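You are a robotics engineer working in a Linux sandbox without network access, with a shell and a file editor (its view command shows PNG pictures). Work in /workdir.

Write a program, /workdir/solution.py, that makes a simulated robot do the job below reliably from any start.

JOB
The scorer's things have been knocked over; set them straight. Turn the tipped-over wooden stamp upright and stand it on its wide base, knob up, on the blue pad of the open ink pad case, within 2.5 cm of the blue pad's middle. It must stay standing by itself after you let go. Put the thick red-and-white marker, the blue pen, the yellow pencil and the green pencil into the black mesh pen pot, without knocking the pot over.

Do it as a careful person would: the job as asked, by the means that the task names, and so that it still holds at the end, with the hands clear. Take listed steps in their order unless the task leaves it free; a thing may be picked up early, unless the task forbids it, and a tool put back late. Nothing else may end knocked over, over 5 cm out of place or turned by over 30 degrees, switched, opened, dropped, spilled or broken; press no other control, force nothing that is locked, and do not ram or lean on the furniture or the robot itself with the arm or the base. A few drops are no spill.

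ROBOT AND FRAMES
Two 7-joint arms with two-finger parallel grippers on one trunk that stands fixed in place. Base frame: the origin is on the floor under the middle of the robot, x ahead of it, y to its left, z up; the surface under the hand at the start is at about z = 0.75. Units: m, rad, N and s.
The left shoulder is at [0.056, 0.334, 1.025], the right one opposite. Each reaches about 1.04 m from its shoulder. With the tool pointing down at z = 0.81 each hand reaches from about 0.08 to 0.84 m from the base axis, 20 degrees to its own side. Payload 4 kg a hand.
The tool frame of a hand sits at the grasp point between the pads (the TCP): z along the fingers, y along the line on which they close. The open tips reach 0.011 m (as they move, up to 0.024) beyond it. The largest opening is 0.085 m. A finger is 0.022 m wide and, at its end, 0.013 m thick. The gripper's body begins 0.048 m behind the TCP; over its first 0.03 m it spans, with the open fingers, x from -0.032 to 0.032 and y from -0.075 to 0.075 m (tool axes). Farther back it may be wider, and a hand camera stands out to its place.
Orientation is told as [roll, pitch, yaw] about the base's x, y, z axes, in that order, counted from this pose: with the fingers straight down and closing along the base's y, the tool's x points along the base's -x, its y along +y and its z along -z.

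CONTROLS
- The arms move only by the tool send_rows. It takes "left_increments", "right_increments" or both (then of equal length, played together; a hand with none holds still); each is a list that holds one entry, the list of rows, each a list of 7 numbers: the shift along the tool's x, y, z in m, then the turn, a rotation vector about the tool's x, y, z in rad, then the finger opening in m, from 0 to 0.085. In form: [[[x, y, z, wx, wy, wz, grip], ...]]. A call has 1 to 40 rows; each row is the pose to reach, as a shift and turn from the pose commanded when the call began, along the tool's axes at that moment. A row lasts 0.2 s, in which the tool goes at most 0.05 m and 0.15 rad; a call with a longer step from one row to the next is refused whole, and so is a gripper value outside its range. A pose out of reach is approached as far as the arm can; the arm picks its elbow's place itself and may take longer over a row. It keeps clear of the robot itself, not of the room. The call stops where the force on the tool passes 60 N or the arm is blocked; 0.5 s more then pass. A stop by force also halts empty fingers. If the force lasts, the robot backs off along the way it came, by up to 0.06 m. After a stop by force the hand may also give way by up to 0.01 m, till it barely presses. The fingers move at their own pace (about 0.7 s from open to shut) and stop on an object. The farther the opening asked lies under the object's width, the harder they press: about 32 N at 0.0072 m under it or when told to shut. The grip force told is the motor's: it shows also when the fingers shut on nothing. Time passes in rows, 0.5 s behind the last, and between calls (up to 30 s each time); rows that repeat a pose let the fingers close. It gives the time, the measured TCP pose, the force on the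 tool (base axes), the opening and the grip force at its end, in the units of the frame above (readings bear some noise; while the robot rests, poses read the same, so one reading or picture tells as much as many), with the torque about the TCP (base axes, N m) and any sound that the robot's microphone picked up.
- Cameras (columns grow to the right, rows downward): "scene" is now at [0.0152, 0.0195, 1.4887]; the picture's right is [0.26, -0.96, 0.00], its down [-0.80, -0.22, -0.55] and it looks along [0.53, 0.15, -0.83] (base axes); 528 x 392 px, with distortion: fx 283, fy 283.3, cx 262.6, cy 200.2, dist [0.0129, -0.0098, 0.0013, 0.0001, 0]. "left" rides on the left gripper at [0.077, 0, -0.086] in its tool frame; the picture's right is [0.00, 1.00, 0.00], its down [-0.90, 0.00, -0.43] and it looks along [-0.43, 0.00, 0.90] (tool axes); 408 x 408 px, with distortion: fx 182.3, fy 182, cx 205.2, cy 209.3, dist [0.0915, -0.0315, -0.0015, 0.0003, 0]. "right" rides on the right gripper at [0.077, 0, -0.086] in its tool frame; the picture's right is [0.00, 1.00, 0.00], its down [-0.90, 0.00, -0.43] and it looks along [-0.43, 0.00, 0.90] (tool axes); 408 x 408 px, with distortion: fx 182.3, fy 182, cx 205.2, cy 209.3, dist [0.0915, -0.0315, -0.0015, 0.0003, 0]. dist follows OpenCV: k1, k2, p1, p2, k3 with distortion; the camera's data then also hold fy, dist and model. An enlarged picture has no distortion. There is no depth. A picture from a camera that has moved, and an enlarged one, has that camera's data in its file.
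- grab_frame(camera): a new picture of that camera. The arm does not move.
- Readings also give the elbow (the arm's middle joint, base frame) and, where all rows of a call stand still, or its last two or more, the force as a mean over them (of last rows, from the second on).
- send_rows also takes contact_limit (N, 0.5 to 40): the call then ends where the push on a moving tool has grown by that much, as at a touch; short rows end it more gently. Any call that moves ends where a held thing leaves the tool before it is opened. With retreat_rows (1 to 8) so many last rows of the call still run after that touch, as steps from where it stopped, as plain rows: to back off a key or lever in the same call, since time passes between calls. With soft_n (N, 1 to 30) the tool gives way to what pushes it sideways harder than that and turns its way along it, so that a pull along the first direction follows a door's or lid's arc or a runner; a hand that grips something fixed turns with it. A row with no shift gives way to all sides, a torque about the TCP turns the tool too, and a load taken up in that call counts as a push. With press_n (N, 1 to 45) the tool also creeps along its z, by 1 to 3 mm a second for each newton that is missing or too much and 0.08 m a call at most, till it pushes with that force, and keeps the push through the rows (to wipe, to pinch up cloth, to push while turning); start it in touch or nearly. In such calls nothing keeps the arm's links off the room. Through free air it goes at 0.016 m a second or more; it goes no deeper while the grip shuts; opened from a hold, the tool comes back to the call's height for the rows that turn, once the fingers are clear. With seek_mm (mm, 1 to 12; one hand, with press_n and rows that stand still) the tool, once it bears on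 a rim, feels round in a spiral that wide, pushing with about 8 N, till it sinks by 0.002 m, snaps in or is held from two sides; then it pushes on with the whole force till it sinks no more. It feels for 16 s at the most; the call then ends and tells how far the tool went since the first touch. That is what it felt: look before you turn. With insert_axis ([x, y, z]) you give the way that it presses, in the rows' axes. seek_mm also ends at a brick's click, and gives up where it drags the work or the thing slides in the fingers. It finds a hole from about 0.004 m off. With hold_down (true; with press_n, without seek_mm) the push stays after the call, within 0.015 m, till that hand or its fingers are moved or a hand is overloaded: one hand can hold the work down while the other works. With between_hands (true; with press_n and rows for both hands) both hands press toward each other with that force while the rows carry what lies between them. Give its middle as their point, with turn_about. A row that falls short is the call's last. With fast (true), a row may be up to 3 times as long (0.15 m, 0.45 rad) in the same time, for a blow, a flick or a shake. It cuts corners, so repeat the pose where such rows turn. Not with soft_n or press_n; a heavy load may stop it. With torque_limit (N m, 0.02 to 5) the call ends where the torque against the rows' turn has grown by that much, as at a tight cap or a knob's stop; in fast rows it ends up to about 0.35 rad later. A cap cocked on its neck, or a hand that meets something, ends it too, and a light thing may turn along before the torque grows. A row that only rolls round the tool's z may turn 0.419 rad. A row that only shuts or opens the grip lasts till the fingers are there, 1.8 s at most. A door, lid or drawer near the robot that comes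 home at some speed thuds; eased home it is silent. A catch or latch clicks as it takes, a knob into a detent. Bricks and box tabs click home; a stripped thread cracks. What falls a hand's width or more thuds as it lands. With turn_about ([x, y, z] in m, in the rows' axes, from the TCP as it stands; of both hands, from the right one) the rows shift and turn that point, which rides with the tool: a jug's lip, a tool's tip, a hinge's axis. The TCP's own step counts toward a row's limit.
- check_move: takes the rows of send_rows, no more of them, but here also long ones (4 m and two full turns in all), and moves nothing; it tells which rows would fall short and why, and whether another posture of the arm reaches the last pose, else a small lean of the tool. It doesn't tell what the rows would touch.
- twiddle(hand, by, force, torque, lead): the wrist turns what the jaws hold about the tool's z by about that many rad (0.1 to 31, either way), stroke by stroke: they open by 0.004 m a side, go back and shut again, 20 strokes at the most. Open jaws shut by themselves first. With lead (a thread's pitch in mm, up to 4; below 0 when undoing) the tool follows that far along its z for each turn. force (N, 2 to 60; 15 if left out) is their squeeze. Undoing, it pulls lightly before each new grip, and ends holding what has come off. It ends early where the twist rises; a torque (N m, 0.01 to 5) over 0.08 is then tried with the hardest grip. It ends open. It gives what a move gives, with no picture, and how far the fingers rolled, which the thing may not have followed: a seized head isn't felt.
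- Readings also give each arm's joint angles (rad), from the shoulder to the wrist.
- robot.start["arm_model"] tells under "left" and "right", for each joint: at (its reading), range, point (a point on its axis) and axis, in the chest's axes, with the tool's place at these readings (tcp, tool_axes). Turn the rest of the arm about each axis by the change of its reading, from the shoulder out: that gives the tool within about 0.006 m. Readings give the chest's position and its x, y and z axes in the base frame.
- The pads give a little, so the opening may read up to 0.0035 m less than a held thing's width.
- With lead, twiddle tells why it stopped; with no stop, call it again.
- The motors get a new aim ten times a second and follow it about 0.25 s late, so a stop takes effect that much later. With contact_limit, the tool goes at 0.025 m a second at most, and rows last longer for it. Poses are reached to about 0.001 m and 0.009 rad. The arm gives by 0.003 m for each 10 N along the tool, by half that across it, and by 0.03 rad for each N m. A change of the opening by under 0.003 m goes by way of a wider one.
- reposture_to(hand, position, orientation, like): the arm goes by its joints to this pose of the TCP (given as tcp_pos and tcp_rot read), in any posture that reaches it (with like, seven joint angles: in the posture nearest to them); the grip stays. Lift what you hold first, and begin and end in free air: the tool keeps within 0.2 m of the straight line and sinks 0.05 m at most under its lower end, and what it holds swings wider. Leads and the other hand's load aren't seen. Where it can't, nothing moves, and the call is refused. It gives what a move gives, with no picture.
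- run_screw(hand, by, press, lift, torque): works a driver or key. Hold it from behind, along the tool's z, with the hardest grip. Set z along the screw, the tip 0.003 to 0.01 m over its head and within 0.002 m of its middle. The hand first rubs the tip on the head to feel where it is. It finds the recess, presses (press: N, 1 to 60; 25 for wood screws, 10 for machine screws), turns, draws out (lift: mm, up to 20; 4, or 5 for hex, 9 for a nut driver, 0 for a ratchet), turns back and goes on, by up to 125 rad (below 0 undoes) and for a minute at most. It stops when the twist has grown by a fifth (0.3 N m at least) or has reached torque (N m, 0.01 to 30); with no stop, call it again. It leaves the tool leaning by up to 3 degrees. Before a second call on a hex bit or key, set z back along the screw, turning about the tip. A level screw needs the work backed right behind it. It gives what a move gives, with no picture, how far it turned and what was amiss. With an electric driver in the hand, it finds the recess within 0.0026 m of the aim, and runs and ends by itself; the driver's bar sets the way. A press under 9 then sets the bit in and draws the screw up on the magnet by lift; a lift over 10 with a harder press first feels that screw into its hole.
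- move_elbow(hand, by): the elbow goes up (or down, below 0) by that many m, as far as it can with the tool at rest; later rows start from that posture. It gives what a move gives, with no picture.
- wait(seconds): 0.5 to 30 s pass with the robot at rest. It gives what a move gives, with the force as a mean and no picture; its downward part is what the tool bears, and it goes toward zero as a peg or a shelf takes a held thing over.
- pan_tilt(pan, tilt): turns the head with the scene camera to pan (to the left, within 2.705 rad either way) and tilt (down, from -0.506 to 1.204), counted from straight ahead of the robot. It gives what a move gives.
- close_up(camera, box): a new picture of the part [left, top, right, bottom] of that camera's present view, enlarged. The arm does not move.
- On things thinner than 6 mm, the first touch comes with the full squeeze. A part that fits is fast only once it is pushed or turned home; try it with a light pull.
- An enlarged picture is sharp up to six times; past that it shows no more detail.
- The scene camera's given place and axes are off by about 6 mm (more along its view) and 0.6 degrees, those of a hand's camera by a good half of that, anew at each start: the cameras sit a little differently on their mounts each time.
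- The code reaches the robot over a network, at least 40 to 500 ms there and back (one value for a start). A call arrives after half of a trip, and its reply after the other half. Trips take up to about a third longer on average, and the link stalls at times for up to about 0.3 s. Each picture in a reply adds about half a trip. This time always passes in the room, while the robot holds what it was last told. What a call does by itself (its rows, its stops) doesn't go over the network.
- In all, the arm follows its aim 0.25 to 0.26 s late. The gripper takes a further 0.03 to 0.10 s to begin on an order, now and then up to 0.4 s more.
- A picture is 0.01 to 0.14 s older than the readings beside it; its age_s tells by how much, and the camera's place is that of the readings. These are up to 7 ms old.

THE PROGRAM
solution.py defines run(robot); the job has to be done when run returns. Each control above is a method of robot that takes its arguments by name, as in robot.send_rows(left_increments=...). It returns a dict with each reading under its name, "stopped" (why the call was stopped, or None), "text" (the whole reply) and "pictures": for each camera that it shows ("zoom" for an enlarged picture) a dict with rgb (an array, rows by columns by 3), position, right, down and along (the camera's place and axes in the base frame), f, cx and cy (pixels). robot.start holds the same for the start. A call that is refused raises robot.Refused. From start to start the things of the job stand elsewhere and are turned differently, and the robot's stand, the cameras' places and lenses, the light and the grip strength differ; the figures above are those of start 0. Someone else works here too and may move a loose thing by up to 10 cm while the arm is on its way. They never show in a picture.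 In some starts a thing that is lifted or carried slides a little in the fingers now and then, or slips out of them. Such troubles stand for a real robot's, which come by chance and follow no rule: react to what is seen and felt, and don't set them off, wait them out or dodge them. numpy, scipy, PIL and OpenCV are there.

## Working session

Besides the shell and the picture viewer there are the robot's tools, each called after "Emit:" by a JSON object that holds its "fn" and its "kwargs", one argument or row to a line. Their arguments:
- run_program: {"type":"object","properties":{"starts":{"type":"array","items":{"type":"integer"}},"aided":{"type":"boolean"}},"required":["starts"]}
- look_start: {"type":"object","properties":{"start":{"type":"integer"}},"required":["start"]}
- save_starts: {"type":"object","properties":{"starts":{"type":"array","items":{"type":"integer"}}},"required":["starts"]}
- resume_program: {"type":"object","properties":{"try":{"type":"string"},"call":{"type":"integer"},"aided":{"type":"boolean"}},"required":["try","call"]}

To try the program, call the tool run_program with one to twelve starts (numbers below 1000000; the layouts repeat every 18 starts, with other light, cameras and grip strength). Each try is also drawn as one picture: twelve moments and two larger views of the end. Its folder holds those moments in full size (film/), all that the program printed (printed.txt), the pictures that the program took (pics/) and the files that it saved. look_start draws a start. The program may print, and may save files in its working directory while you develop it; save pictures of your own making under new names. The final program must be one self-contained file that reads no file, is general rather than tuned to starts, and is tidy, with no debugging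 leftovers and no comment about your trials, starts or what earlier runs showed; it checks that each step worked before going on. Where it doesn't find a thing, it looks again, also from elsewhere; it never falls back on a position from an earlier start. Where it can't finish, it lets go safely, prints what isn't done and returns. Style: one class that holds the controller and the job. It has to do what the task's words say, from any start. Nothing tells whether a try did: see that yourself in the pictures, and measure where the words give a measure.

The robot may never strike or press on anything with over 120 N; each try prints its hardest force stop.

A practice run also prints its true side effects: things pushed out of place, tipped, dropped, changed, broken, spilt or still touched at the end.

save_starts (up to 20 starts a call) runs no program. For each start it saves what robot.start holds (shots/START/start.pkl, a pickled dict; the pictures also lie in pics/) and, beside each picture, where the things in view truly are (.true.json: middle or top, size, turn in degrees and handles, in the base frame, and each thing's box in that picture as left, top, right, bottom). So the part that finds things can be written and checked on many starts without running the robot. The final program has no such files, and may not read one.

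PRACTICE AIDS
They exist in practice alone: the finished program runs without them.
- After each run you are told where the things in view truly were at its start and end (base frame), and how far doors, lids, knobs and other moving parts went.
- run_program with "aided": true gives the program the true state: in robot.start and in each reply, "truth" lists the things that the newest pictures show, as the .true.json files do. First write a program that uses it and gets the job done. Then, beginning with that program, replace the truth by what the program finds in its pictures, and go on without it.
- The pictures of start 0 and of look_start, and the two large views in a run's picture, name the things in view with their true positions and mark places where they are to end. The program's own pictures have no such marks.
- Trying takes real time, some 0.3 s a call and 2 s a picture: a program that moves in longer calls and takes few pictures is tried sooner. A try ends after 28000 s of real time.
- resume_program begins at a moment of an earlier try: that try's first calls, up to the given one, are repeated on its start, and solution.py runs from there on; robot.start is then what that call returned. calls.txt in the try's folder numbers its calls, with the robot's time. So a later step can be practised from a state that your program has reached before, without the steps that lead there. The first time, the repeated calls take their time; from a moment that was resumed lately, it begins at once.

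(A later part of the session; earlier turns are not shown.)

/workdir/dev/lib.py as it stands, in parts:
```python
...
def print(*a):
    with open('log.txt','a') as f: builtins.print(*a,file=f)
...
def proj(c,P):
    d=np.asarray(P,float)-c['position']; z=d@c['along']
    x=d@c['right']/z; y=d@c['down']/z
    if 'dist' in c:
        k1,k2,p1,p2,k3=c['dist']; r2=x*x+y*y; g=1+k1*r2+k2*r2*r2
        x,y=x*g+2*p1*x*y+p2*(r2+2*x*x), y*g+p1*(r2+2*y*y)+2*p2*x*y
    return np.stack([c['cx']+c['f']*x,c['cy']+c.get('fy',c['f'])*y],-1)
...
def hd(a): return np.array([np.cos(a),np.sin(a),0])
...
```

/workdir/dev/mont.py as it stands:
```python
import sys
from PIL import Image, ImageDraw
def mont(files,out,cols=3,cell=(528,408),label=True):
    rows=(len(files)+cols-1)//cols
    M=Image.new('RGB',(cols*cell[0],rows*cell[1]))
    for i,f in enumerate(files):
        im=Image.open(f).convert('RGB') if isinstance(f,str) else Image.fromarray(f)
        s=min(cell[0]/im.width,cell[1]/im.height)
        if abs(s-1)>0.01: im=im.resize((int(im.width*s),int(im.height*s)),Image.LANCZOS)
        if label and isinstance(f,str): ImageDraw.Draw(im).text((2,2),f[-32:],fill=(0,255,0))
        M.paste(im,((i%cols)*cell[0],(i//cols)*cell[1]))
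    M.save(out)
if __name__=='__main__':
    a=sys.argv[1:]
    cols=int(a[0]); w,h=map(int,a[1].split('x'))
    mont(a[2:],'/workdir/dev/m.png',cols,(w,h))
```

View /workdir/dev/m.png

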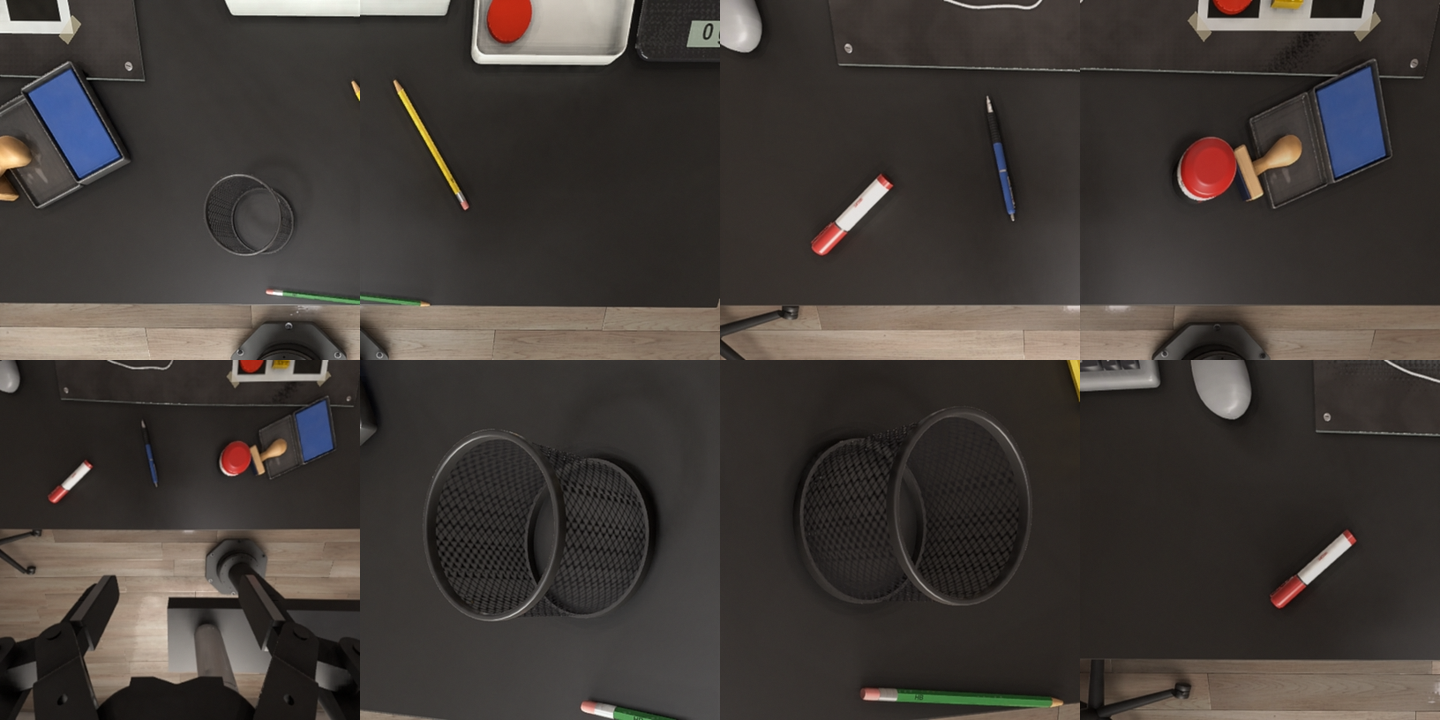

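Emit:
{"fn": "run_program", "kwargs": {
  "starts": [109,111,113,114,115,117,118,119,121,123,124,125],
  "aided": true
}}

```text
start 109: the program ran to its end; ended at 35 s after 19 calls; force stops 0; side effects: none; picture: runs/009_start109/film.png
truly, at the start (base frame, m): rubber stamp middle [0.6, 0.16, 0.766], turned 20.0 degrees; ink pad top [0.515, 0.127, 0.764], turned -176.0 degrees; marker pen middle [0.495, 0.443, 0.759], turned -113.0 degrees; pen pot middle [0.642, -0.192, 0.799], turned -30.0 degrees; pen middle [0.634, 0.638, 0.755], turned -46.0 degrees; pencil middle [0.648, -0.3, 0.754], turned -13.0 degrees; pencil middle [0.541, -0.355, 0.754], turned 89.0 degrees; dial middle [0.585, 0.251, 0.798], turned to 0.0 degrees (shut 0.0, open 355.0); kitchen timer middle [0.585, 0.251, 0.767], turned -91.0 degrees; ink pad middle [0.517, 0.091, 0.758], turned -176.0 degrees; top brick middle [0.775, 0.164, 0.787], turned -92.0 degrees
truly, at the end (base frame, m): rubber stamp middle [0.6, 0.16, 0.766], turned 20.0 degrees; ink pad top [0.515, 0.127, 0.764], turned -176.0 degrees; marker pen middle [0.495, 0.443, 0.759], turned -113.0 degrees; pen pot middle [0.642, -0.192, 0.799], turned -30.0 degrees; pen middle [0.634, 0.638, 0.755], turned -46.0 degrees; pencil middle [0.648, -0.3, 0.754], turned -13.0 degrees; pencil middle [0.541, -0.355, 0.754], turned 89.0 degrees; ink pad middle [0.517, 0.091, 0.758], turned -176.0 degrees; dial middle [0.585, 0.251, 0.798], turned to 0.0 degrees (shut 0.0, open 355.0); kitchen timer middle [0.585, 0.251, 0.767], turned -91.0 degrees
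truly, parts that move: dial turns from 0 (shut) to 355 (open) degrees: 0 at the start, 0 to 0 on the way, 0 at the end

start 111: the program ran to its end; ended at 35 s after 19 calls; force stops 0; side effects: none; picture: runs/009_start111/film.png
truly, at the start (base frame, m): rubber stamp middle [0.651, 0.214, 0.766], turned 22.0 degrees; ink pad top [0.692, 0.112, 0.764], turned 83.0 degrees; marker pen middle [0.518, 0.589, 0.759], turned -45.0 degrees; pen pot middle [0.7, -0.073, 0.799], turned -5.0 degrees; pen middle [0.635, 0.694, 0.755], turned 122.0 degrees; pencil middle [0.627, -0.246, 0.754], turned -57.0 degrees; pencil middle [0.532, -0.115, 0.754], turned -73.0 degrees; dial middle [0.635, 0.301, 0.798], turned to 0.0 degrees (shut 0.0, open 355.0); kitchen timer middle [0.635, 0.301, 0.767], turned -91.0 degrees
truly, at the end (base frame, m): rubber stamp middle [0.651, 0.214, 0.766], turned 22.0 degrees; ink pad top [0.692, 0.112, 0.764], turned 83.0 degrees; marker pen middle [0.518, 0.589, 0.759], turned -45.0 degrees; pen pot middle [0.7, -0.073, 0.799], turned -5.0 degrees; pen middle [0.635, 0.694, 0.755], turned 122.0 degrees; pencil middle [0.627, -0.246, 0.754], turned -57.0 degrees; pencil middle [0.532, -0.115, 0.754], turned -73.0 degrees; dial middle [0.635, 0.301, 0.798], turned to 0.0 degrees (shut 0.0, open 355.0); ink pad middle [0.656, 0.116, 0.758], turned 83.0 degrees; kitchen timer middle [0.635, 0.301, 0.767], turned -91.0 degrees
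truly, parts that move: dial turns from 0 (shut) to 355 (open) degrees: 0 at the start, 0 to 0 on the way, 0 at the end

start 113: the program ran to its end; ended at 40 s after 19 calls; force stops 0; side effects: none; picture: runs/009_start113/film.png
truly, at the start (base frame, m): rubber stamp middle [0.65, 0.11, 0.766], turned 20.0 degrees; ink pad top [0.702, -0.008, 0.766], turned 69.0 degrees; marker pen middle [0.546, 0.448, 0.759], turned 120.0 degrees; pen pot middle [0.593, -0.268, 0.799], turned -4.0 degrees; pen middle [0.702, 0.505, 0.756], turned -173.0 degrees; pencil middle [0.5, -0.322, 0.754], turned 99.0 degrees; pencil middle [0.653, -0.427, 0.754], turned 166.0 degrees; dial middle [0.635, 0.201, 0.798], turned to 0.0 degrees (shut 0.0, open 355.0); kitchen timer middle [0.635, 0.201, 0.767], turned -91.0 degrees; ink pad middle [0.668, 0.005, 0.76], turned 69.0 degrees
truly, at the end (base frame, m): rubber stamp middle [0.65, 0.11, 0.766], turned 20.0 degrees; marker pen middle [0.546, 0.448, 0.759], turned 120.0 degrees; pen pot middle [0.593, -0.268, 0.799], turned -4.0 degrees; pen middle [0.702, 0.505, 0.756], turned -173.0 degrees; pencil middle [0.5, -0.322, 0.754], turned 99.0 degrees; pencil middle [0.653, -0.427, 0.754], turned 166.0 degrees; ink pad middle [0.668, 0.005, 0.76], turned 69.0 degrees; dial middle [0.635, 0.201, 0.798], turned to 0.0 degrees (shut 0.0, open 355.0)
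truly, parts that move: dial turns from 0 (shut) to 355 (open) degrees: 0 at the start, 0 to 0 on the way, 0 at the end

start 114: the program ran to its end; ended at 33 s after 19 calls; force stops 0; side effects: none; picture: runs/009_start114/film.png
truly, at the start (base frame, m): rubber stamp middle [0.55, 0.16, 0.766], turned 20.0 degrees; ink pad top [0.605, 0.075, 0.766], turned 174.0 degrees; marker pen middle [0.522, 0.511, 0.759], turned -101.0 degrees; pen pot middle [0.47, -0.202, 0.799], turned 77.0 degrees; pen middle [0.426, 0.32, 0.755], turned 36.0 degrees; pencil middle [0.593, -0.137, 0.754], turned -69.0 degrees; pencil middle [0.385, -0.193, 0.754], turned 85.0 degrees; dial middle [0.535, 0.251, 0.798], turned to 0.0 degrees (shut 0.0, open 355.0); kitchen timer middle [0.535, 0.251, 0.767], turned -91.0 degrees; ink pad middle [0.601, 0.039, 0.76], turned 174.0 degrees
truly, at the end (base frame, m): rubber stamp middle [0.55, 0.16, 0.766], turned 20.0 degrees; ink pad top [0.605, 0.075, 0.766], turned 174.0 degrees; marker pen middle [0.522, 0.511, 0.759], turned -101.0 degrees; pen pot middle [0.47, -0.202, 0.799], turned 77.0 degrees; pen middle [0.426, 0.32, 0.755], turned 36.0 degrees; pencil middle [0.593, -0.137, 0.754], turned -69.0 degrees; pencil middle [0.385, -0.193, 0.754], turned 85.0 degrees; ink pad middle [0.601, 0.039, 0.76], turned 174.0 degrees; dial middle [0.535, 0.251, 0.798], turned to 0.0 degrees (shut 0.0, open 355.0); kitchen timer middle [0.535, 0.251, 0.767], turned -91.0 degrees
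truly, parts that move: dial turns from 0 (shut) to 355 (open) degrees: 0 at the start, 0 to 0 on the way, 0 at the end; new key slides from 0 (shut) to 2 (open) mm: -0 at the start, -0 to -0 on the way, -0 at the end; hint key slides from 0 (shut) to 2 (open) mm: -0 at the start, -0 to -0 on the way, -0 at the end; save key slides from 0 (shut) to 2 (open) mm: -0 at the start, -0 to -0 on the way, -0 at the end; level dial turns from 0 (shut) to 70 (open) degrees: 0 at the start, 0 to 0 on the way, 0 at the end; read key slides from 0 (shut) to 2 (open) mm: -0 at the start, -0 to -0 on the way, -0 at the end

start 115: the program ran to its end; ended at 30 s after 19 calls; force stops 0; side effects: none; picture: runs/009_start115/film.png
truly, at the start (base frame, m): rubber stamp middle [0.594, 0.104, 0.772], turned 9.0 degrees; ink pad top [0.645, 0.036, 0.766], turned 128.0 degrees; marker pen middle [0.597, 0.314, 0.759], turned 124.0 degrees; pen pot middle [0.468, -0.228, 0.799], turned -69.0 degrees; pen middle [0.631, 0.49, 0.755], turned -122.0 degrees; pencil middle [0.676, -0.37, 0.754], turned 80.0 degrees; pencil middle [0.545, -0.401, 0.754], turned 53.0 degrees; dial middle [0.585, 0.201, 0.798], turned to 0.0 degrees (shut 0.0, open 355.0); kitchen timer middle [0.585, 0.201, 0.767], turned -89.0 degrees; camera shutter middle [0.823, 0.091, 1.225], slid to 0.022 (shut 0.0, open 0.022); ink pad middle [0.617, 0.014, 0.76], turned 128.0 degrees
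truly, at the end (base frame, m): rubber stamp middle [0.594, 0.104, 0.772], turned 9.0 degrees; ink pad top [0.645, 0.036, 0.766], turned 128.0 degrees; marker pen middle [0.597, 0.314, 0.759], turned 124.0 degrees; pen pot middle [0.468, -0.228, 0.799], turned -69.0 degrees; pen middle [0.631, 0.49, 0.755], turned -122.0 degrees; pencil middle [0.676, -0.37, 0.754], turned 80.0 degrees; pencil middle [0.545, -0.401, 0.754], turned 53.0 degrees; ink pad middle [0.617, 0.014, 0.76], turned 128.0 degrees; dial middle [0.585, 0.201, 0.798], turned to 0.0 degrees (shut 0.0, open 355.0); kitchen timer middle [0.585, 0.201, 0.767], turned -89.0 degrees
truly, parts that move: dial turns from 0 (shut) to 355 (open) degrees: 0 at the start, 0 to 0 on the way, 0 at the end; camera shutter slides from 0 (shut) to 22 (open) mm: 22 at the start, 22 to 22 on the way, 22 at the end

start 117: the program ran to its end; ended at 29 s after 19 calls; force stops 0; side effects: none; picture: runs/009_start117/film.png
truly, at the start (base frame, m): rubber stamp middle [0.6, 0.11, 0.766], turned 20.0 degrees; ink pad top [0.519, -0.048, 0.764], turned -161.0 degrees; marker pen middle [0.572, 0.521, 0.759], turned 142.0 degrees; pen pot middle [0.472, -0.344, 0.799], turned 86.0 degrees; pen middle [0.634, 0.356, 0.755], turned 175.0 degrees; pencil middle [0.661, -0.348, 0.754], turned 92.0 degrees; pencil middle [0.581, -0.363, 0.754], turned 119.0 degrees; dial middle [0.585, 0.201, 0.798], turned to 0.0 degrees (shut 0.0, open 355.0); kitchen timer middle [0.585, 0.201, 0.767], turned -91.0 degrees; ink pad middle [0.531, -0.082, 0.758], turned -161.0 degrees; camera shutter middle [0.823, 0.091, 1.225], slid to 0.022 (shut 0.0, open 0.022); top brick middle [0.775, 0.114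, 0.787], turned -92.0 degrees; middle brick middle [0.775, 0.114, 0.777], turned -92.0 degrees
truly, at the end (base frame, m): rubber stamp middle [0.6, 0.11, 0.766], turned 20.0 degrees; ink pad top [0.519, -0.048, 0.764], turned -161.0 degrees; marker pen middle [0.572, 0.521, 0.759], turned 142.0 degrees; pen pot middle [0.472, -0.344, 0.799], turned 86.0 degrees; pen middle [0.634, 0.356, 0.755], turned 175.0 degrees; pencil middle [0.661, -0.348, 0.754], turned 92.0 degrees; pencil middle [0.581, -0.363, 0.754], turned 119.0 degrees; ink pad middle [0.531, -0.082, 0.758], turned -161.0 degrees
truly, parts that move: dial turns from 0 (shut) to 355 (open) degrees: 0 at the start, 0 to 0 on the way, 0 at the end; camera shutter slides from 0 (shut) to 22 (open) mm: 22 at the start, 22 to 22 on the way, 22 at the end

start 118: the program ran to its end; ended at 28 s after 19 calls; force stops 0; side effects: none; picture: runs/009_start118/film.png
truly, at the start (base frame, m): rubber stamp middle [0.55, 0.11, 0.766], turned 20.0 degrees; ink pad top [0.417, -0.169, 0.764], turned -16.0 degrees; marker pen middle [0.609, 0.22, 0.759], turned 100.0 degrees; pen pot middle [0.406, -0.28, 0.799], turned -88.0 degrees; pen middle [0.471, 0.438, 0.755], turned -47.0 degrees; pencil middle [0.625, -0.264, 0.754], turned 85.0 degrees; pencil middle [0.475, -0.365, 0.754], turned 176.0 degrees; dial middle [0.535, 0.201, 0.798], turned to 0.0 degrees (shut 0.0, open 355.0); ink pad middle [0.427, -0.134, 0.758], turned -16.0 degrees; kitchen timer middle [0.535, 0.201, 0.767], turned -91.0 degrees; camera shutter middle [0.773, 0.091, 1.225], slid to 0.022 (shut 0.0, open 0.022); top brick middle [0.725, 0.114, 0.787], turned -92.0 degrees; middle brick middle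 [0.725, 0.114, 0.777], turned -92.0 degrees; lower brick middle [0.725, 0.114, 0.768], turned -92.0 degrees; block middle [0.717, 0.114, 0.758], turned -92.0 degrees; disc middle [0.728, 0.174, 0.756], turned -40.0 degrees
truly, at the end (base frame, m): rubber stamp middle [0.55, 0.11, 0.766], turned 20.0 degrees; ink pad top [0.417, -0.169, 0.764], turned -16.0 degrees; marker pen middle [0.609, 0.22, 0.759], turned 100.0 degrees; pen pot middle [0.406, -0.28, 0.799], turned -88.0 degrees; pen middle [0.471, 0.438, 0.755], turned -47.0 degrees; pencil middle [0.625, -0.264, 0.754], turned 85.0 degrees; pencil middle [0.475, -0.365, 0.754], turned 176.0 degrees; ink pad middle [0.427, -0.134, 0.758], turned -16.0 degrees
truly, parts that move: dial turns from 0 (shut) to 355 (open) degrees: 0 at the start, 0 to 0 on the way, 0 at the end; camera shutter slides from 0 (shut) to 22 (open) mm: 22 at the start, 22 to 22 on the way, 22 at the end; read key slides from 0 (shut) to 2 (open) mm: -0 at the start, -0 to -0 on the way, -0 at the end; hint key slides from 0 (shut) to 2 (open) mm: -0 at the start, -0 to -0 on the way, -0 at the end; new key slides from 0 (shut) to 2 (open) mm: -0 at the start, -0 to -0 on the way, -0 at the end

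start 119: the program ran to its end; ended at 32 s after 19 calls; force stops 0; side effects: none; picture: runs/009_start119/film.png
truly, at the start (base frame, m): rubber stamp middle [0.586, 0.151, 0.789], turned 14.0 degrees; ink pad top [0.624, 0.018, 0.764], turned 5.0 degrees; marker pen middle [0.468, 0.432, 0.759], turned -5.0 degrees; pen pot middle [0.653, -0.216, 0.799], turned -131.0 degrees; pen middle [0.65, 0.51, 0.755], turned 148.0 degrees; pencil middle [0.657, -0.42, 0.754], turned 81.0 degrees; pencil middle [0.577, -0.372, 0.754], turned -58.0 degrees; dial middle [0.585, 0.2, 0.798], turned to 0.0 degrees (shut 0.0, open 355.0); kitchen timer middle [0.585, 0.2, 0.767], turned -90.0 degrees; ink pad middle [0.621, 0.054, 0.758], turned 5.0 degrees
truly, at the end (base frame, m): rubber stamp middle [0.586, 0.151, 0.789], turned 14.0 degrees; ink pad top [0.624, 0.018, 0.764], turned 5.0 degrees; marker pen middle [0.468, 0.432, 0.759], turned -5.0 degrees; pen pot middle [0.653, -0.216, 0.799], turned -131.0 degrees; pen middle [0.65, 0.51, 0.755], turned 148.0 degrees; pencil middle [0.657, -0.42, 0.754], turned 81.0 degrees; pencil middle [0.577, -0.372, 0.754], turned -58.0 degrees; ink pad middle [0.621, 0.054, 0.758], turned 5.0 degrees; dial middle [0.585, 0.2, 0.798], turned to 0.0 degrees (shut 0.0, open 355.0); kitchen timer middle [0.585, 0.2, 0.767], turned -90.0 degrees; top brick middle [0.775, 0.114, 0.787], turned -92.0 degrees
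truly, parts that move: dial turns from 0 (shut) to 355 (open) degrees: 0 at the start, 0 to 0 on the way, 0 at the end; level dial turns from 0 (shut) to 70 (open) degrees: 0 at the start, 0 to 0 on the way, 0 at the end

start 121: the program ran to its end; ended at 31 s after 19 calls; force stops 0; side effects: none; picture: runs/009_start121/film.png
truly, at the start (base frame, m): rubber stamp middle [0.6, 0.16, 0.766], turned 20.0 degrees; ink pad top [0.496, 0.012, 0.764], turned -174.0 degrees; marker pen middle [0.446, 0.483, 0.759], turned 106.0 degrees; pen pot middle [0.579, -0.358, 0.799], turned -119.0 degrees; pen middle [0.502, 0.256, 0.755], turned -113.0 degrees; pencil middle [0.666, -0.194, 0.754], turned 91.0 degrees; pencil middle [0.434, -0.366, 0.754], turned -86.0 degrees; dial middle [0.585, 0.251, 0.798], turned to 0.0 degrees (shut 0.0, open 355.0); kitchen timer middle [0.585, 0.251, 0.767], turned -91.0 degrees; ink pad middle [0.5, -0.024, 0.758], turned -174.0 degrees; camera shutter middle [0.823, 0.141, 1.225], slid to 0.022 (shut 0.0, open 0.022); top brick middle [0.775, 0.164, 0.787], turned -92.0 degrees; middle brick middle [0.775, 0.164, 0.777], turned -92.0 degrees; lower brick middle [0.775, 0.164, 0.768], turned -92.0 degrees; block middle [0.767, 0.164, 0.758], turned -92.0 degrees
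truly, at the end (base frame, m): rubber stamp middle [0.6, 0.16, 0.766], turned 20.0 degrees; ink pad top [0.496, 0.012, 0.764], turned -174.0 degrees; marker pen middle [0.446, 0.483, 0.759], turned 106.0 degrees; pen pot middle [0.579, -0.358, 0.799], turned -119.0 degrees; pen middle [0.502, 0.256, 0.755], turned -113.0 degrees; pencil middle [0.666, -0.194, 0.754], turned 91.0 degrees; pencil middle [0.434, -0.366, 0.754], turned -86.0 degrees; ink pad middle [0.5, -0.024, 0.758], turned -174.0 degrees
truly, parts that move: dial turns from 0 (shut) to 355 (open) degrees: 0 at the start, 0 to 0 on the way, 0 at the end; camera shutter slides from 0 (shut) to 22 (open) mm: 22 at the start, 22 to 22 on the way, 22 at the end; kitchen scale tare button slides from 0 (shut) to 2 (open) mm: -0 at the start, -0 to -0 on the way, -0 at the end

start 123: the program ran to its end; ended at 35 s after 19 calls; force stops 0; side effects: none; picture: runs/009_start123/film.png
truly, at the start (base frame, m): rubber stamp middle [0.601, 0.155, 0.769], turned 53.0 degrees; ink pad top [0.595, 0.063, 0.765], turned -37.0 degrees; marker pen middle [0.599, 0.473, 0.759], turned -66.0 degrees; pen pot middle [0.652, -0.224, 0.799], turned 7.0 degrees; pen middle [0.538, 0.66, 0.755], turned -153.0 degrees; pencil middle [0.61, -0.322, 0.754], turned 5.0 degrees; pencil middle [0.439, -0.109, 0.754], turned 87.0 degrees; dial middle [0.585, 0.25, 0.798], turned to -0.0 degrees (shut 0.0, open 355.0); ink pad middle [0.617, 0.092, 0.76], turned -37.0 degrees; kitchen timer middle [0.585, 0.25, 0.767], turned -90.0 degrees
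truly, at the end (base frame, m): rubber stamp middle [0.601, 0.155, 0.769], turned 53.0 degrees; ink pad top [0.595, 0.063, 0.765], turned -37.0 degrees; marker pen middle [0.599, 0.473, 0.759], turned -66.0 degrees; pen pot middle [0.652, -0.224, 0.799], turned 7.0 degrees; pen middle [0.538, 0.66, 0.755], turned -153.0 degrees; pencil middle [0.61, -0.322, 0.754], turned 5.0 degrees; pencil middle [0.439, -0.109, 0.754], turned 87.0 degrees; ink pad middle [0.617, 0.092, 0.76], turned -37.0 degrees; dial middle [0.585, 0.25, 0.798], turned to -0.0 degrees (shut 0.0, open 355.0); kitchen timer middle [0.585, 0.25, 0.767], turned -90.0 degrees; camera shutter middle [0.823, 0.141, 1.225], slid to 0.022 (shut 0.0, open 0.022)
truly, parts that move: dial turns from 0 (shut) to 355 (open) degrees: -0 at the start, -0 to -0 on the way, -0 at the end; camera shutter slides from 0 (shut) to 22 (open) mm: 22 at the start, 22 to 22 on the way, 22 at the end

start 124: the program ran to its end; ended at 36 s after 19 calls; force stops 0; side effects: none; picture: runs/009_start124/film.png
truly, at the start (base frame, m): rubber stamp middle [0.65, 0.16, 0.766], turned 20.0 degrees; ink pad top [0.599, 0.006, 0.764], turned 161.0 degrees; marker pen middle [0.691, 0.608, 0.759], turned -36.0 degrees; pen pot middle [0.677, -0.182, 0.799], turned 172.0 degrees; pen middle [0.525, 0.585, 0.755], turned -93.0 degrees; pencil middle [0.623, -0.349, 0.754], turned -71.0 degrees; pencil middle [0.519, -0.311, 0.754], turned -50.0 degrees; ink pad middle [0.587, -0.028, 0.758], turned 161.0 degrees; dial middle [0.635, 0.251, 0.798], turned to 0.0 degrees (shut 0.0, open 355.0)
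truly, at the end (base frame, m): rubber stamp middle [0.65, 0.16, 0.766], turned 20.0 degrees; ink pad top [0.599, 0.006, 0.764], turned 161.0 degrees; marker pen middle [0.691, 0.608, 0.759], turned -36.0 degrees; pen pot middle [0.677, -0.182, 0.799], turned 172.0 degrees; pen middle [0.525, 0.585, 0.755], turned -93.0 degrees; pencil middle [0.623, -0.349, 0.754], turned -71.0 degrees; pencil middle [0.519, -0.311, 0.754], turned -50.0 degrees; ink pad middle [0.587, -0.028, 0.758], turned 161.0 degrees; dial middle [0.635, 0.251, 0.798], turned to 0.0 degrees (shut 0.0, open 355.0); kitchen timer middle [0.635, 0.251, 0.767], turned -91.0 degrees
truly, parts that move: dial turns from 0 (shut) to 355 (open) degrees: 0 at the start, 0 to 0 on the way, 0 at the end

start 125: the program ran to its end; ended at 31 s after 19 calls; force stops 0; side effects: none; picture: runs/009_start125/film.png
truly, at the start (base frame, m): rubber stamp middle [0.621, 0.119, 0.766], turned 55.0 degrees; ink pad top [0.545, 0.058, 0.764], turned 73.0 degrees; marker pen middle [0.456, 0.337, 0.759], turned 109.0 degrees; pen pot middle [0.516, -0.214, 0.799], turned -134.0 degrees; pen middle [0.528, 0.592, 0.755], turned 44.0 degrees; pencil middle [0.61, -0.418, 0.754], turned 74.0 degrees; pencil middle [0.457, -0.385, 0.754], turned 118.0 degrees; dial middle [0.585, 0.2, 0.798], turned to -0.0 degrees (shut 0.0, open 355.0); kitchen timer middle [0.585, 0.2, 0.767], turned -90.0 degrees; ink pad middle [0.51, 0.069, 0.758], turned 73.0 degrees
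truly, at the end (base frame, m): rubber stamp middle [0.621, 0.119, 0.766], turned 55.0 degrees; ink pad top [0.545, 0.058, 0.764], turned 73.0 degrees; marker pen middle [0.456, 0.337, 0.759], turned 109.0 degrees; pen pot middle [0.516, -0.214, 0.799], turned -134.0 degrees; pen middle [0.528, 0.592, 0.755], turned 44.0 degrees; pencil middle [0.61, -0.418, 0.754], turned 74.0 degrees; pencil middle [0.457, -0.385, 0.754], turned 118.0 degrees; ink pad middle [0.51, 0.069, 0.758], turned 73.0 degrees; dial middle [0.585, 0.2, 0.798], turned to -0.0 degrees (shut 0.0, open 355.0); kitchen timer middle [0.585, 0.2, 0.767], turned -90.0 degrees
truly, parts that move: dial turns from 0 (shut) to 355 (open) degrees: -0 at the start, -0 to -0 on the way, -0 at the end
```

```bash
cd /workdir; for d in runs/008_start* runs/009_start*; do n=${d##*start}; cp $d/b.pkl data/b$n.pkl; done
cat > dev/t2.py <<'E'
import sys,pickle; sys.path.insert(0,'dev')
import numpy as np, cv2
from lib import *
from mont import mont
out=[]
for n in (1,4,9):
    d=pickle.load(open(f'data/a{n}.pkl','rb')); T=d['truth']
    T=T if isinstance(T,list) else list(T.values())
    t=[t for t in T if t['name']=='rubber stamp'][0]; c=np.array(t['centre']); u=hd(np.radians(t['yaw']-90)); v=hd(np.radians(t['yaw']))
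    a,b=np.meshgrid(np.arange(-10,90,.2)/1000-0.039,np.arange(-40,40,.2)/1000)
    P=c+a[...,None]*u+b[...,None]*v; uv=proj(d['stamp'],P).astype(np.float32)
    im=cv2.remap(d['stamp']['rgb'],uv[...,0],uv[...,1],cv2.INTER_CUBIC)
    im[::25,::25]=(0,255,0); im[::50,::50]=(255,0,255)
    out.append(im); print(d['stamp']['position']-c,u)
    m=(im[...,0].astype(int)-im[...,2]>30)&(im[...,0]>80)
    print([(int(k*.2-10),round(m[:,k].sum()*.1,1)) for k in range(52,470,15)])
mont(out,'dev/m.png',3,(500,400))
E
python3 dev/t2.py
```

```text
(no output)
```

View /workdir/dev/m.png

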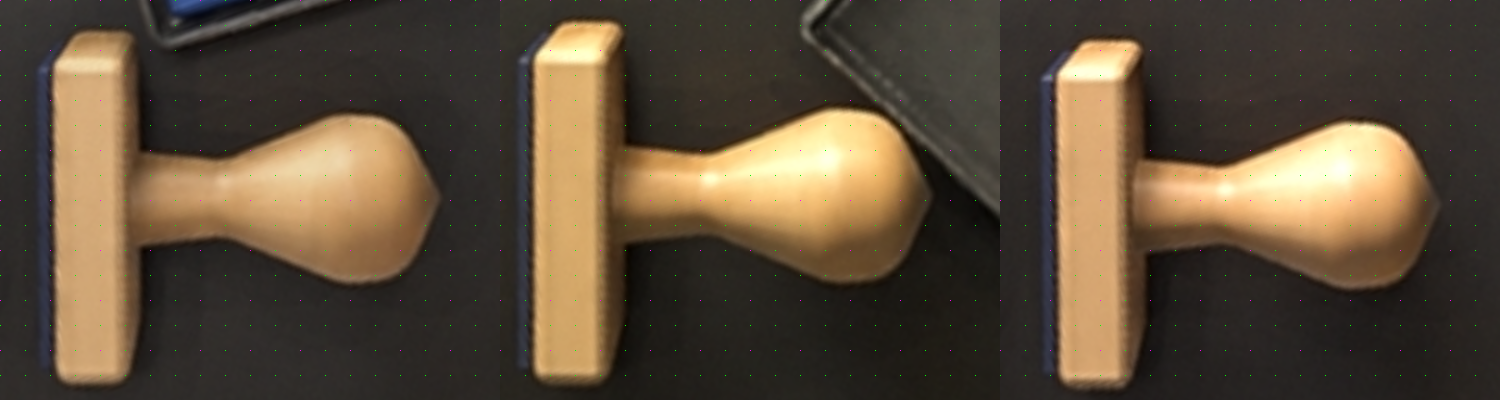

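```bash
cd /workdir; cat > dev/part1.py <<'E'
"""Stands the stamp on its ink pad, then puts the marker, the pen and the pencils into the pot.

Poses are 4 x 4 matrices in the base frame; the helpers take whole stacks of them. A pen's
frame has its origin in the middle and z along it. The stamp's lies in the middle of its
sole, with z toward the knob and x along the block. The pad's lies in the middle of the blue,
with y toward the lid, and the pot's in the middle of its foot.
"""
from types import SimpleNamespace

import cv2
import numpy as np
from scipy import ndimage
from scipy.spatial.transform import Rotation

# The robot.
SIDE = {"left": 1, "right": -1}
OTHER = {"left": "right", "right": "left"}
SHOULDER = np.array([0.056, 0.334, 1.025])
UPPER_ARM, FOREARM, WRIST = 0.42, 0.314, 0.3095
ELBOW_UP = [0.0, 0.3, 0.0, 1.4, 0.0, 1.5, 0.0]
TOOL_DOWN = np.diag([-1.0, 1.0, -1.0])
CAMERA = np.array([0.077, 0.0, -0.086])
WIDE_OPEN = 0.085

# The things, with their sizes in m.
AHEAD, LEFT, UP = np.eye(3)
DESK = 0.75
STAMP, PAD, POT = "stamp", "ink pad", "pen pot"
POT_RADIUS, POT_HEIGHT = 0.04, 0.098
PAD_HALF, CASE_HALF, CASE_HEIGHT = (0.048, 0.029), (0.055, 0.036), 0.016
BLOCK_HALF, BLOCK_HEIGHT, KNOB = (0.031, 0.016), 0.017, 0.061
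HANDLE = np.array([[0.017, 0.034, 0.046, 0.056, 0.061, 0.066, 0.071, 0.075, 0.078],
                   [0.009, 0.0076, 0.0125, 0.016, 0.0167, 0.016, 0.0125, 0.007, 0.001]])
# Half length, radius, and the coloured stretches (from, to, colour), the telling one first.
PENS = {
    "marker": (0.0675, 0.009, [(0.02, 0.0675, "red"), (-0.061, 0.02, "white"),
                               (-0.0675, -0.061, "red")]),
    "blue pen": (0.071, 0.005, [(-0.064, 0.02, "blue"), (0.02, 0.068, "line")]),
    "yellow pencil": (0.086, 0.004, [(-0.063, 0.07, "yellow"), (-0.086, -0.063, "bright"),
                                     (0.07, 0.08, "bright")]),
    "green pencil": (0.086, 0.004, [(-0.063, 0.07, "green"), (-0.086, -0.063, "bright"),
                                    (0.07, 0.08, "bright")]),
}
COLOURS = ["red", "wood", "yellow", "green", "blue", "white", "bright", "line"]


# ---------------------------------------------------------------- geometry

def unit(v):
    return v / (np.linalg.norm(v, axis=-1, keepdims=True) + 1e-12)


def dot(a, b):
    return np.sum(a * b, axis=-1)


def ramp(x, zero, one):
    return np.clip((x - zero) / (one - zero), 0, 1)


def heading(angle):
    return np.stack([np.cos(angle), np.sin(angle), np.zeros_like(angle)], axis=-1)


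def grid(*axes):
    """All combinations of the given values, one to a row."""
    return np.stack(np.meshgrid(*axes, indexing="ij"), axis=-1).reshape(-1, len(axes))


def turn(vectors):
    vectors = np.asarray(vectors, float)
    matrices = Rotation.from_rotvec(vectors.reshape(-1, 3)).as_matrix()
    return matrices.reshape(vectors.shape[:-1] + (3, 3))


def frame(origin, z, x):
    """The pose with this origin and z axis whose x axis is nearest to x."""
    origin, z, x = np.broadcast_arrays(origin, unit(z), x)
    x = unit(x - dot(x, z)[..., None] * z)
    pose = np.zeros(z.shape[:-1] + (4, 4))
    pose[..., :3, :] = np.stack([x, np.cross(z, x), z, origin], axis=-1)
    pose[..., 3, 3] = 1
    return pose


def shifted(pose, by):
    step = np.zeros(np.shape(by)[:-1] + (4, 4))
    step[..., :3, 3] = by
    return pose + step


def nudged(pose, steps):
    """The pose shifted by steps[..., :3] and turned in place by steps[..., 3:]."""
    moved = shifted(pose, steps[..., :3])
    moved[..., :3, :3] = turn(steps[..., 3:]) @ pose[..., :3, :3]
    return moved


def placed(pose, points):
    return points @ np.swapaxes(pose[..., :3, :3], -1, -2) + pose[..., None, :3, 3]


def maximise(score, spread, rng, rounds=14, size=120):
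    """Cross-entropy search round zero. Gives the best parameters and their score."""
    mean, cover = np.zeros(len(spread)), np.eye(len(spread))
    for _ in range(rounds):
        tries = mean + rng.standard_normal((size, len(spread))) @ np.linalg.cholesky(cover).T
        best = tries[np.argsort(-score(tries * spread))[:size // 8]]
        cover = 0.3 * cover + 0.7 * (best - mean).T @ (best - mean) / len(best)
        mean = best.mean(axis=0)
    return mean * spread, score(mean[None] * spread)[0]


# ---------------------------------------------------------------- shapes

def outline(points, normals, colour, inset, outset=0.0025, solid=True):
    """Marks on a thing's border: a point inside, one outside, the normal and the colour."""
    normals = unit(np.broadcast_to(normals, points.shape))
    return np.c_[points - inset * normals, points + outset * normals, normals * solid,
                 np.full(len(points), COLOURS.index(colour))]


def lathe(heights, radii, slopes=0.0):
    """Points and normals on a body that is round about z."""
    ring = heading(np.arange(12) * np.pi / 6)[:, None]
    heights, radii, slopes = (v[:, None] for v in np.broadcast_arrays(heights, radii, slopes))
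    return (ring * radii + heights * UP).reshape(-1, 3), (ring - slopes * UP).reshape(-1, 3)


def rectangle(half, count):
    """Points and normals round a level rectangle."""
    normals = np.repeat([AHEAD, LEFT, -AHEAD, -LEFT], count, axis=0)
    along = np.tile(np.linspace(-0.85, 0.85, count), 4)[:, None]
    return (normals + along * np.cross(UP, normals)) * [*half, 0], normals


def box(low, high, pitch):
    """Points on the faces of a box."""
    points = grid(*(np.linspace(a, b, int((b - a) / pitch) + 2) for a, b in zip(low, high)))
    return points[np.any((points == low) | (points == high), axis=1)]


def pen_shape(half, radius, stretches):
    marks = []
    for start, end, colour in stretches:
        heights = np.linspace(start + 0.002, end - 0.002, int((end - start) / 0.009) + 1)
        inset = 0.001 if colour == "line" else min(0.003, 0.6 * radius)
        marks.append(outline(*lathe(heights, radius), colour, inset))
        for tip, way in ((start, -1), (end, 1)):
            if colour != "line" and tip * way > half - 0.008:
                marks.append(outline(np.tile(tip * UP, (4, 1)), way * UP, colour, 0.003, 0.006))
    start, end, colour = stretches[0]
    return SimpleNamespace(marks=np.vstack(marks), colour=colour, key=(start + end) / 2 * UP,
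                           body=lathe(np.linspace(-half, half, 25), radius)[0], rest=radius)


def stamp_shape():
    heights = np.r_[0.024:0.07:0.005, 0.072, 0.075, 0.077]
    radii = np.interp(heights, *HANDLE)
    handle, normals = lathe(heights, radii, np.gradient(radii, heights))
    marks = [outline(handle, normals, "wood", 0.002)]
    rim, outward = rectangle(BLOCK_HALF, 4)
    for slope in (0.2, 1.0, 5.0):
        for height, way in ((0.003, -1), (BLOCK_HEIGHT, 1)):
            marks.append(outline(rim + height * UP, outward + way * slope * UP, "wood", 0.0025))
        corners = grid([-1, 1], [-1, 1], [0.006, 0.01, 0.014])
        marks.append(outline(corners * [*BLOCK_HALF, 1], corners * [1, slope, 0], "wood", 0.0025))
    block = box(np.r_[np.negative(BLOCK_HALF), 0], np.r_[BLOCK_HALF, BLOCK_HEIGHT], 0.005)
    return SimpleNamespace(marks=np.vstack(marks), colour="wood", key=KNOB * UP,
                           body=np.vstack([handle, block]), rest=BLOCK_HALF[1])


def pad_shape():
    rim, outward = rectangle(CASE_HALF, 6)
    lid = rim + [0, 2 * CASE_HALF[1], -0.005]
    marks = [outline(*rectangle(PAD_HALF, 12), "blue", 0.003, 0.003, solid=False),
             outline(lid, outward, "line", 0.001, 0.008, solid=False)[:18]]
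    long, short = CASE_HALF
    body = box([-long, -short, -0.001], [long, 3 * short, 0.001], 0.004)
    return SimpleNamespace(marks=np.vstack(marks), colour="blue", key=0 * UP, body=body,
                           rest=CASE_HEIGHT - 0.001)


def pot_shape():
    ring = heading(np.arange(48) * np.pi / 24)
    marks = [outline(ring * POT_RADIUS + height * UP, ring, "line", 0.001, 0.006, solid=False)
             for height in (0.002, POT_HEIGHT - 0.001)]
    lid = grid(*[np.arange(-POT_RADIUS, POT_RADIUS, 0.003)] * 2, [POT_HEIGHT])
    return SimpleNamespace(marks=np.vstack(marks), colour=None, key=0 * UP, rest=0.0,
                           body=lid[np.hypot(lid[:, 0], lid[:, 1]) <= POT_RADIUS])


SHAPES = {STAMP: stamp_shape(), PAD: pad_shape(), POT: pot_shape(),
          **{name: pen_shape(*pen) for name, pen in PENS.items()}}


# ---------------------------------------------------------------- pictures

def colour_maps(rgb):
    """For each of COLOURS, how strongly each pixel shows it."""
    smooth = cv2.GaussianBlur(rgb.astype(np.float32), (0, 0), 0.6)
    hue, saturation, value = np.moveaxis(cv2.cvtColor(smooth, cv2.COLOR_RGB2HSV), -1, 0)
    desk = np.percentile(value, 35)

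    def tinted(middle, width, least):
        near = ramp(np.abs((hue - middle + 180) % 360 - 180), width + 8, width)
        return near * ramp(saturation, least, least + 0.12) * ramp(value * saturation, 14, 28)

    bright = ramp(value, 1.2 * desk + 8, 1.6 * desk + 25)
    shade = np.log(cv2.GaussianBlur(value, (0, 0), 0.6) + 12)
    slope = cv2.GaussianBlur(np.hypot(*np.gradient(shade)), (0, 0), 0.9)
    grain = np.percentile(slope, 35)
    return np.stack([tinted(0, 12, 0.35), tinted(31, 13, 0.2) * bright,
                     tinted(49, 11, 0.25), tinted(120, 40, 0.15), tinted(222, 20, 0.2),
                     ramp(saturation, 0.35, 0.22) * ramp(value, 1.5 * desk + 25, 1.5 * desk + 70),
                     bright, ramp(slope, 1.5 * grain, 3 * grain + 0.025)], axis=-1)


def make_view(picture, tool, mount):
    """A hand camera's picture; mount is the correction of the camera's place in the tool."""
    axes = np.column_stack([picture["right"], picture["down"], picture["along"]])
    return SimpleNamespace(eye=picture["position"] + tool[:3, :3] @ mount, axes=axes,
                           focal=np.array([picture["f"], picture.get("fy", picture["f"])]),
                           centre=np.array([picture["cx"], picture["cy"]]),
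                           bend=picture.get("dist", [0.0, 0.0])[:2],
                           maps=colour_maps(picture["rgb"]))


def pixels(view, points):
    seen = (points - view.eye) @ view.axes
    flat = seen[..., :2] / np.maximum(seen[..., 2:], 1e-6)
    if any(view.bend):
        square = np.minimum(dot(flat, flat), 3.0)[..., None]
        flat = flat * (1 + square * (view.bend[0] + square * view.bend[1]))
    return view.centre + view.focal * flat


def sample(view, points, colour):
    """The strength of a colour (by its number) at the points, and which are in the picture."""
    spot = np.rint(pixels(view, points))
    inside = np.clip(spot, 0, np.array(view.maps.shape[1::-1]) - 1)
    seen = (spot[..., 0] == inside[..., 0]) & (spot[..., 1] == inside[..., 1])
    inside = inside.astype(int)
    return view.maps[inside[..., 1], inside[..., 0], colour], seen


def match(name, poses, views):
    """For each pose, the share of the thing's outline that the views show there."""
    marks = SHAPES[name].marks
    colours = marks[:, 9].astype(int)
    inner, outer = placed(poses, marks[:, :3]), placed(poses, marks[:, 3:6])
    found = in_view = 0
    for view in views:
        sight = unit(poses[:, None, :3, 3] - view.eye) @ poses[:, :3, :3]
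        weight = ramp(np.abs(sight[:, 0] @ marks[:, 6:9].T), 0.45, 0.15)
        within, seen = sample(view, inner, colours)
        beside, also_seen = sample(view, outer, colours)
        weight = weight * (seen & also_seen) / weight.sum(axis=1, keepdims=True)
        found = found + dot(weight, within - beside)
        in_view = in_view + weight.sum(axis=1)
    return found / np.maximum(in_view, 0.7)


def camera_mount(picture, tool, opening, rng):
    """How far a hand camera sits from its given place, told by the light sides of the pads."""
    view = make_view(picture, tool, np.zeros(3))
    light = np.log(cv2.GaussianBlur(picture["rgb"].mean(axis=2), (0, 0), 0.7) + 10)
    rim, outward = rectangle((0.0029, 0.01775), 9)
    rim, outward = np.roll(rim, 1, axis=1), np.roll(outward, 1, axis=1)
    rim = np.vstack([rim + [0.011, side * (opening / 2 + 0.0045), -0.00845] for side in (1, -1)])
    outward = np.vstack([outward, outward])

    def contrast(mounts, reach):
        spots = (pixels(view, placed(tool, rim + way * reach * outward - mounts[:, None]))
                 for way in (-1, 1))
        within, beside = (ndimage.map_coordinates(light, [s[..., 1], s[..., 0]], order=1)
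                          for s in spots)
        return np.clip(within - beside, 0, None).mean(axis=1)

    tries = rng.normal(0, 0.004, (3000, 3))
    rough = tries[np.argmax(contrast(tries, 0.0012))]
    fine, score = maximise(lambda d: contrast(rough + d, 0.0006), np.full(3, 0.001), rng)
    return (rough + fine) * (score > 0.2)
E
cat > dev/t3.py <<'E'
import sys,pickle,glob; sys.path.insert(0,'dev')
from part1 import *
from mont import mont
def tool(pos,rot): 
    T=np.eye(4); T[:3,:3]=Rotation.from_euler('xyz',rot).as_matrix()@TOOL_DOWN; T[:3,3]=pos; return T
def load(n,cal=True):
    D=pickle.load(open(f'data/b{n}.pkl','rb')); s=D['start']; rng=np.random.default_rng(0)
    M={h:camera_mount(s['pictures'][h],tool(s[h+'_tcp_pos'],s[h+'_tcp_rot']),s[h+'_grip_width'],rng)*cal for h in SIDE}
    V={k:make_view(v['pic'],tool(v['pos'],v['rot']),M[v['hand']]) for k,v in D.items() if isinstance(v,dict) and 'pic' in v}
    for k in V: V[k].rgb=D[k]['pic']['rgb']
    return D,V,M
ALL=sorted(int(f[6:-4]) for f in glob.glob('data/b*.pkl'))
if __name__=='__main__':
    out=[]
    for n,k in ((113,'s0right0'),(118,'s0left1'),(124,'s0left0')):
        D,V,M=load(n); v=V[k]; m=v.maps; print(M)
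        col=np.clip(m[...,:5]@np.array([[255,0,0],[200,120,60],[255,255,0],[0,255,0],[0,0,255]])+m[...,5:6]*200,0,255).astype(np.uint8)
        out+=[v.rgb,col,np.dstack([m[...,7],m[...,7],m[...,6]]).__mul__(255).astype(np.uint8)]
    mont(out,'dev/m.png',3,(408,408))
E
python3 dev/t3.py
```

```text
{'left': array([ 0.00096762,  0.00083293, -0.00108822]), 'right': array([-0.00143852, -0.00199811,  0.00394623])}
{'left': array([ 0.00076506, -0.00274447, -0.0037577 ]), 'right': array([ 0.00186223,  0.00121329, -0.00233293])}
{'left': array([ 6.93016584e-03,  4.37362971e-05, -8.20768918e-03]), 'right': array([ 0.00178221, -0.00083743,  0.00260921])}
```

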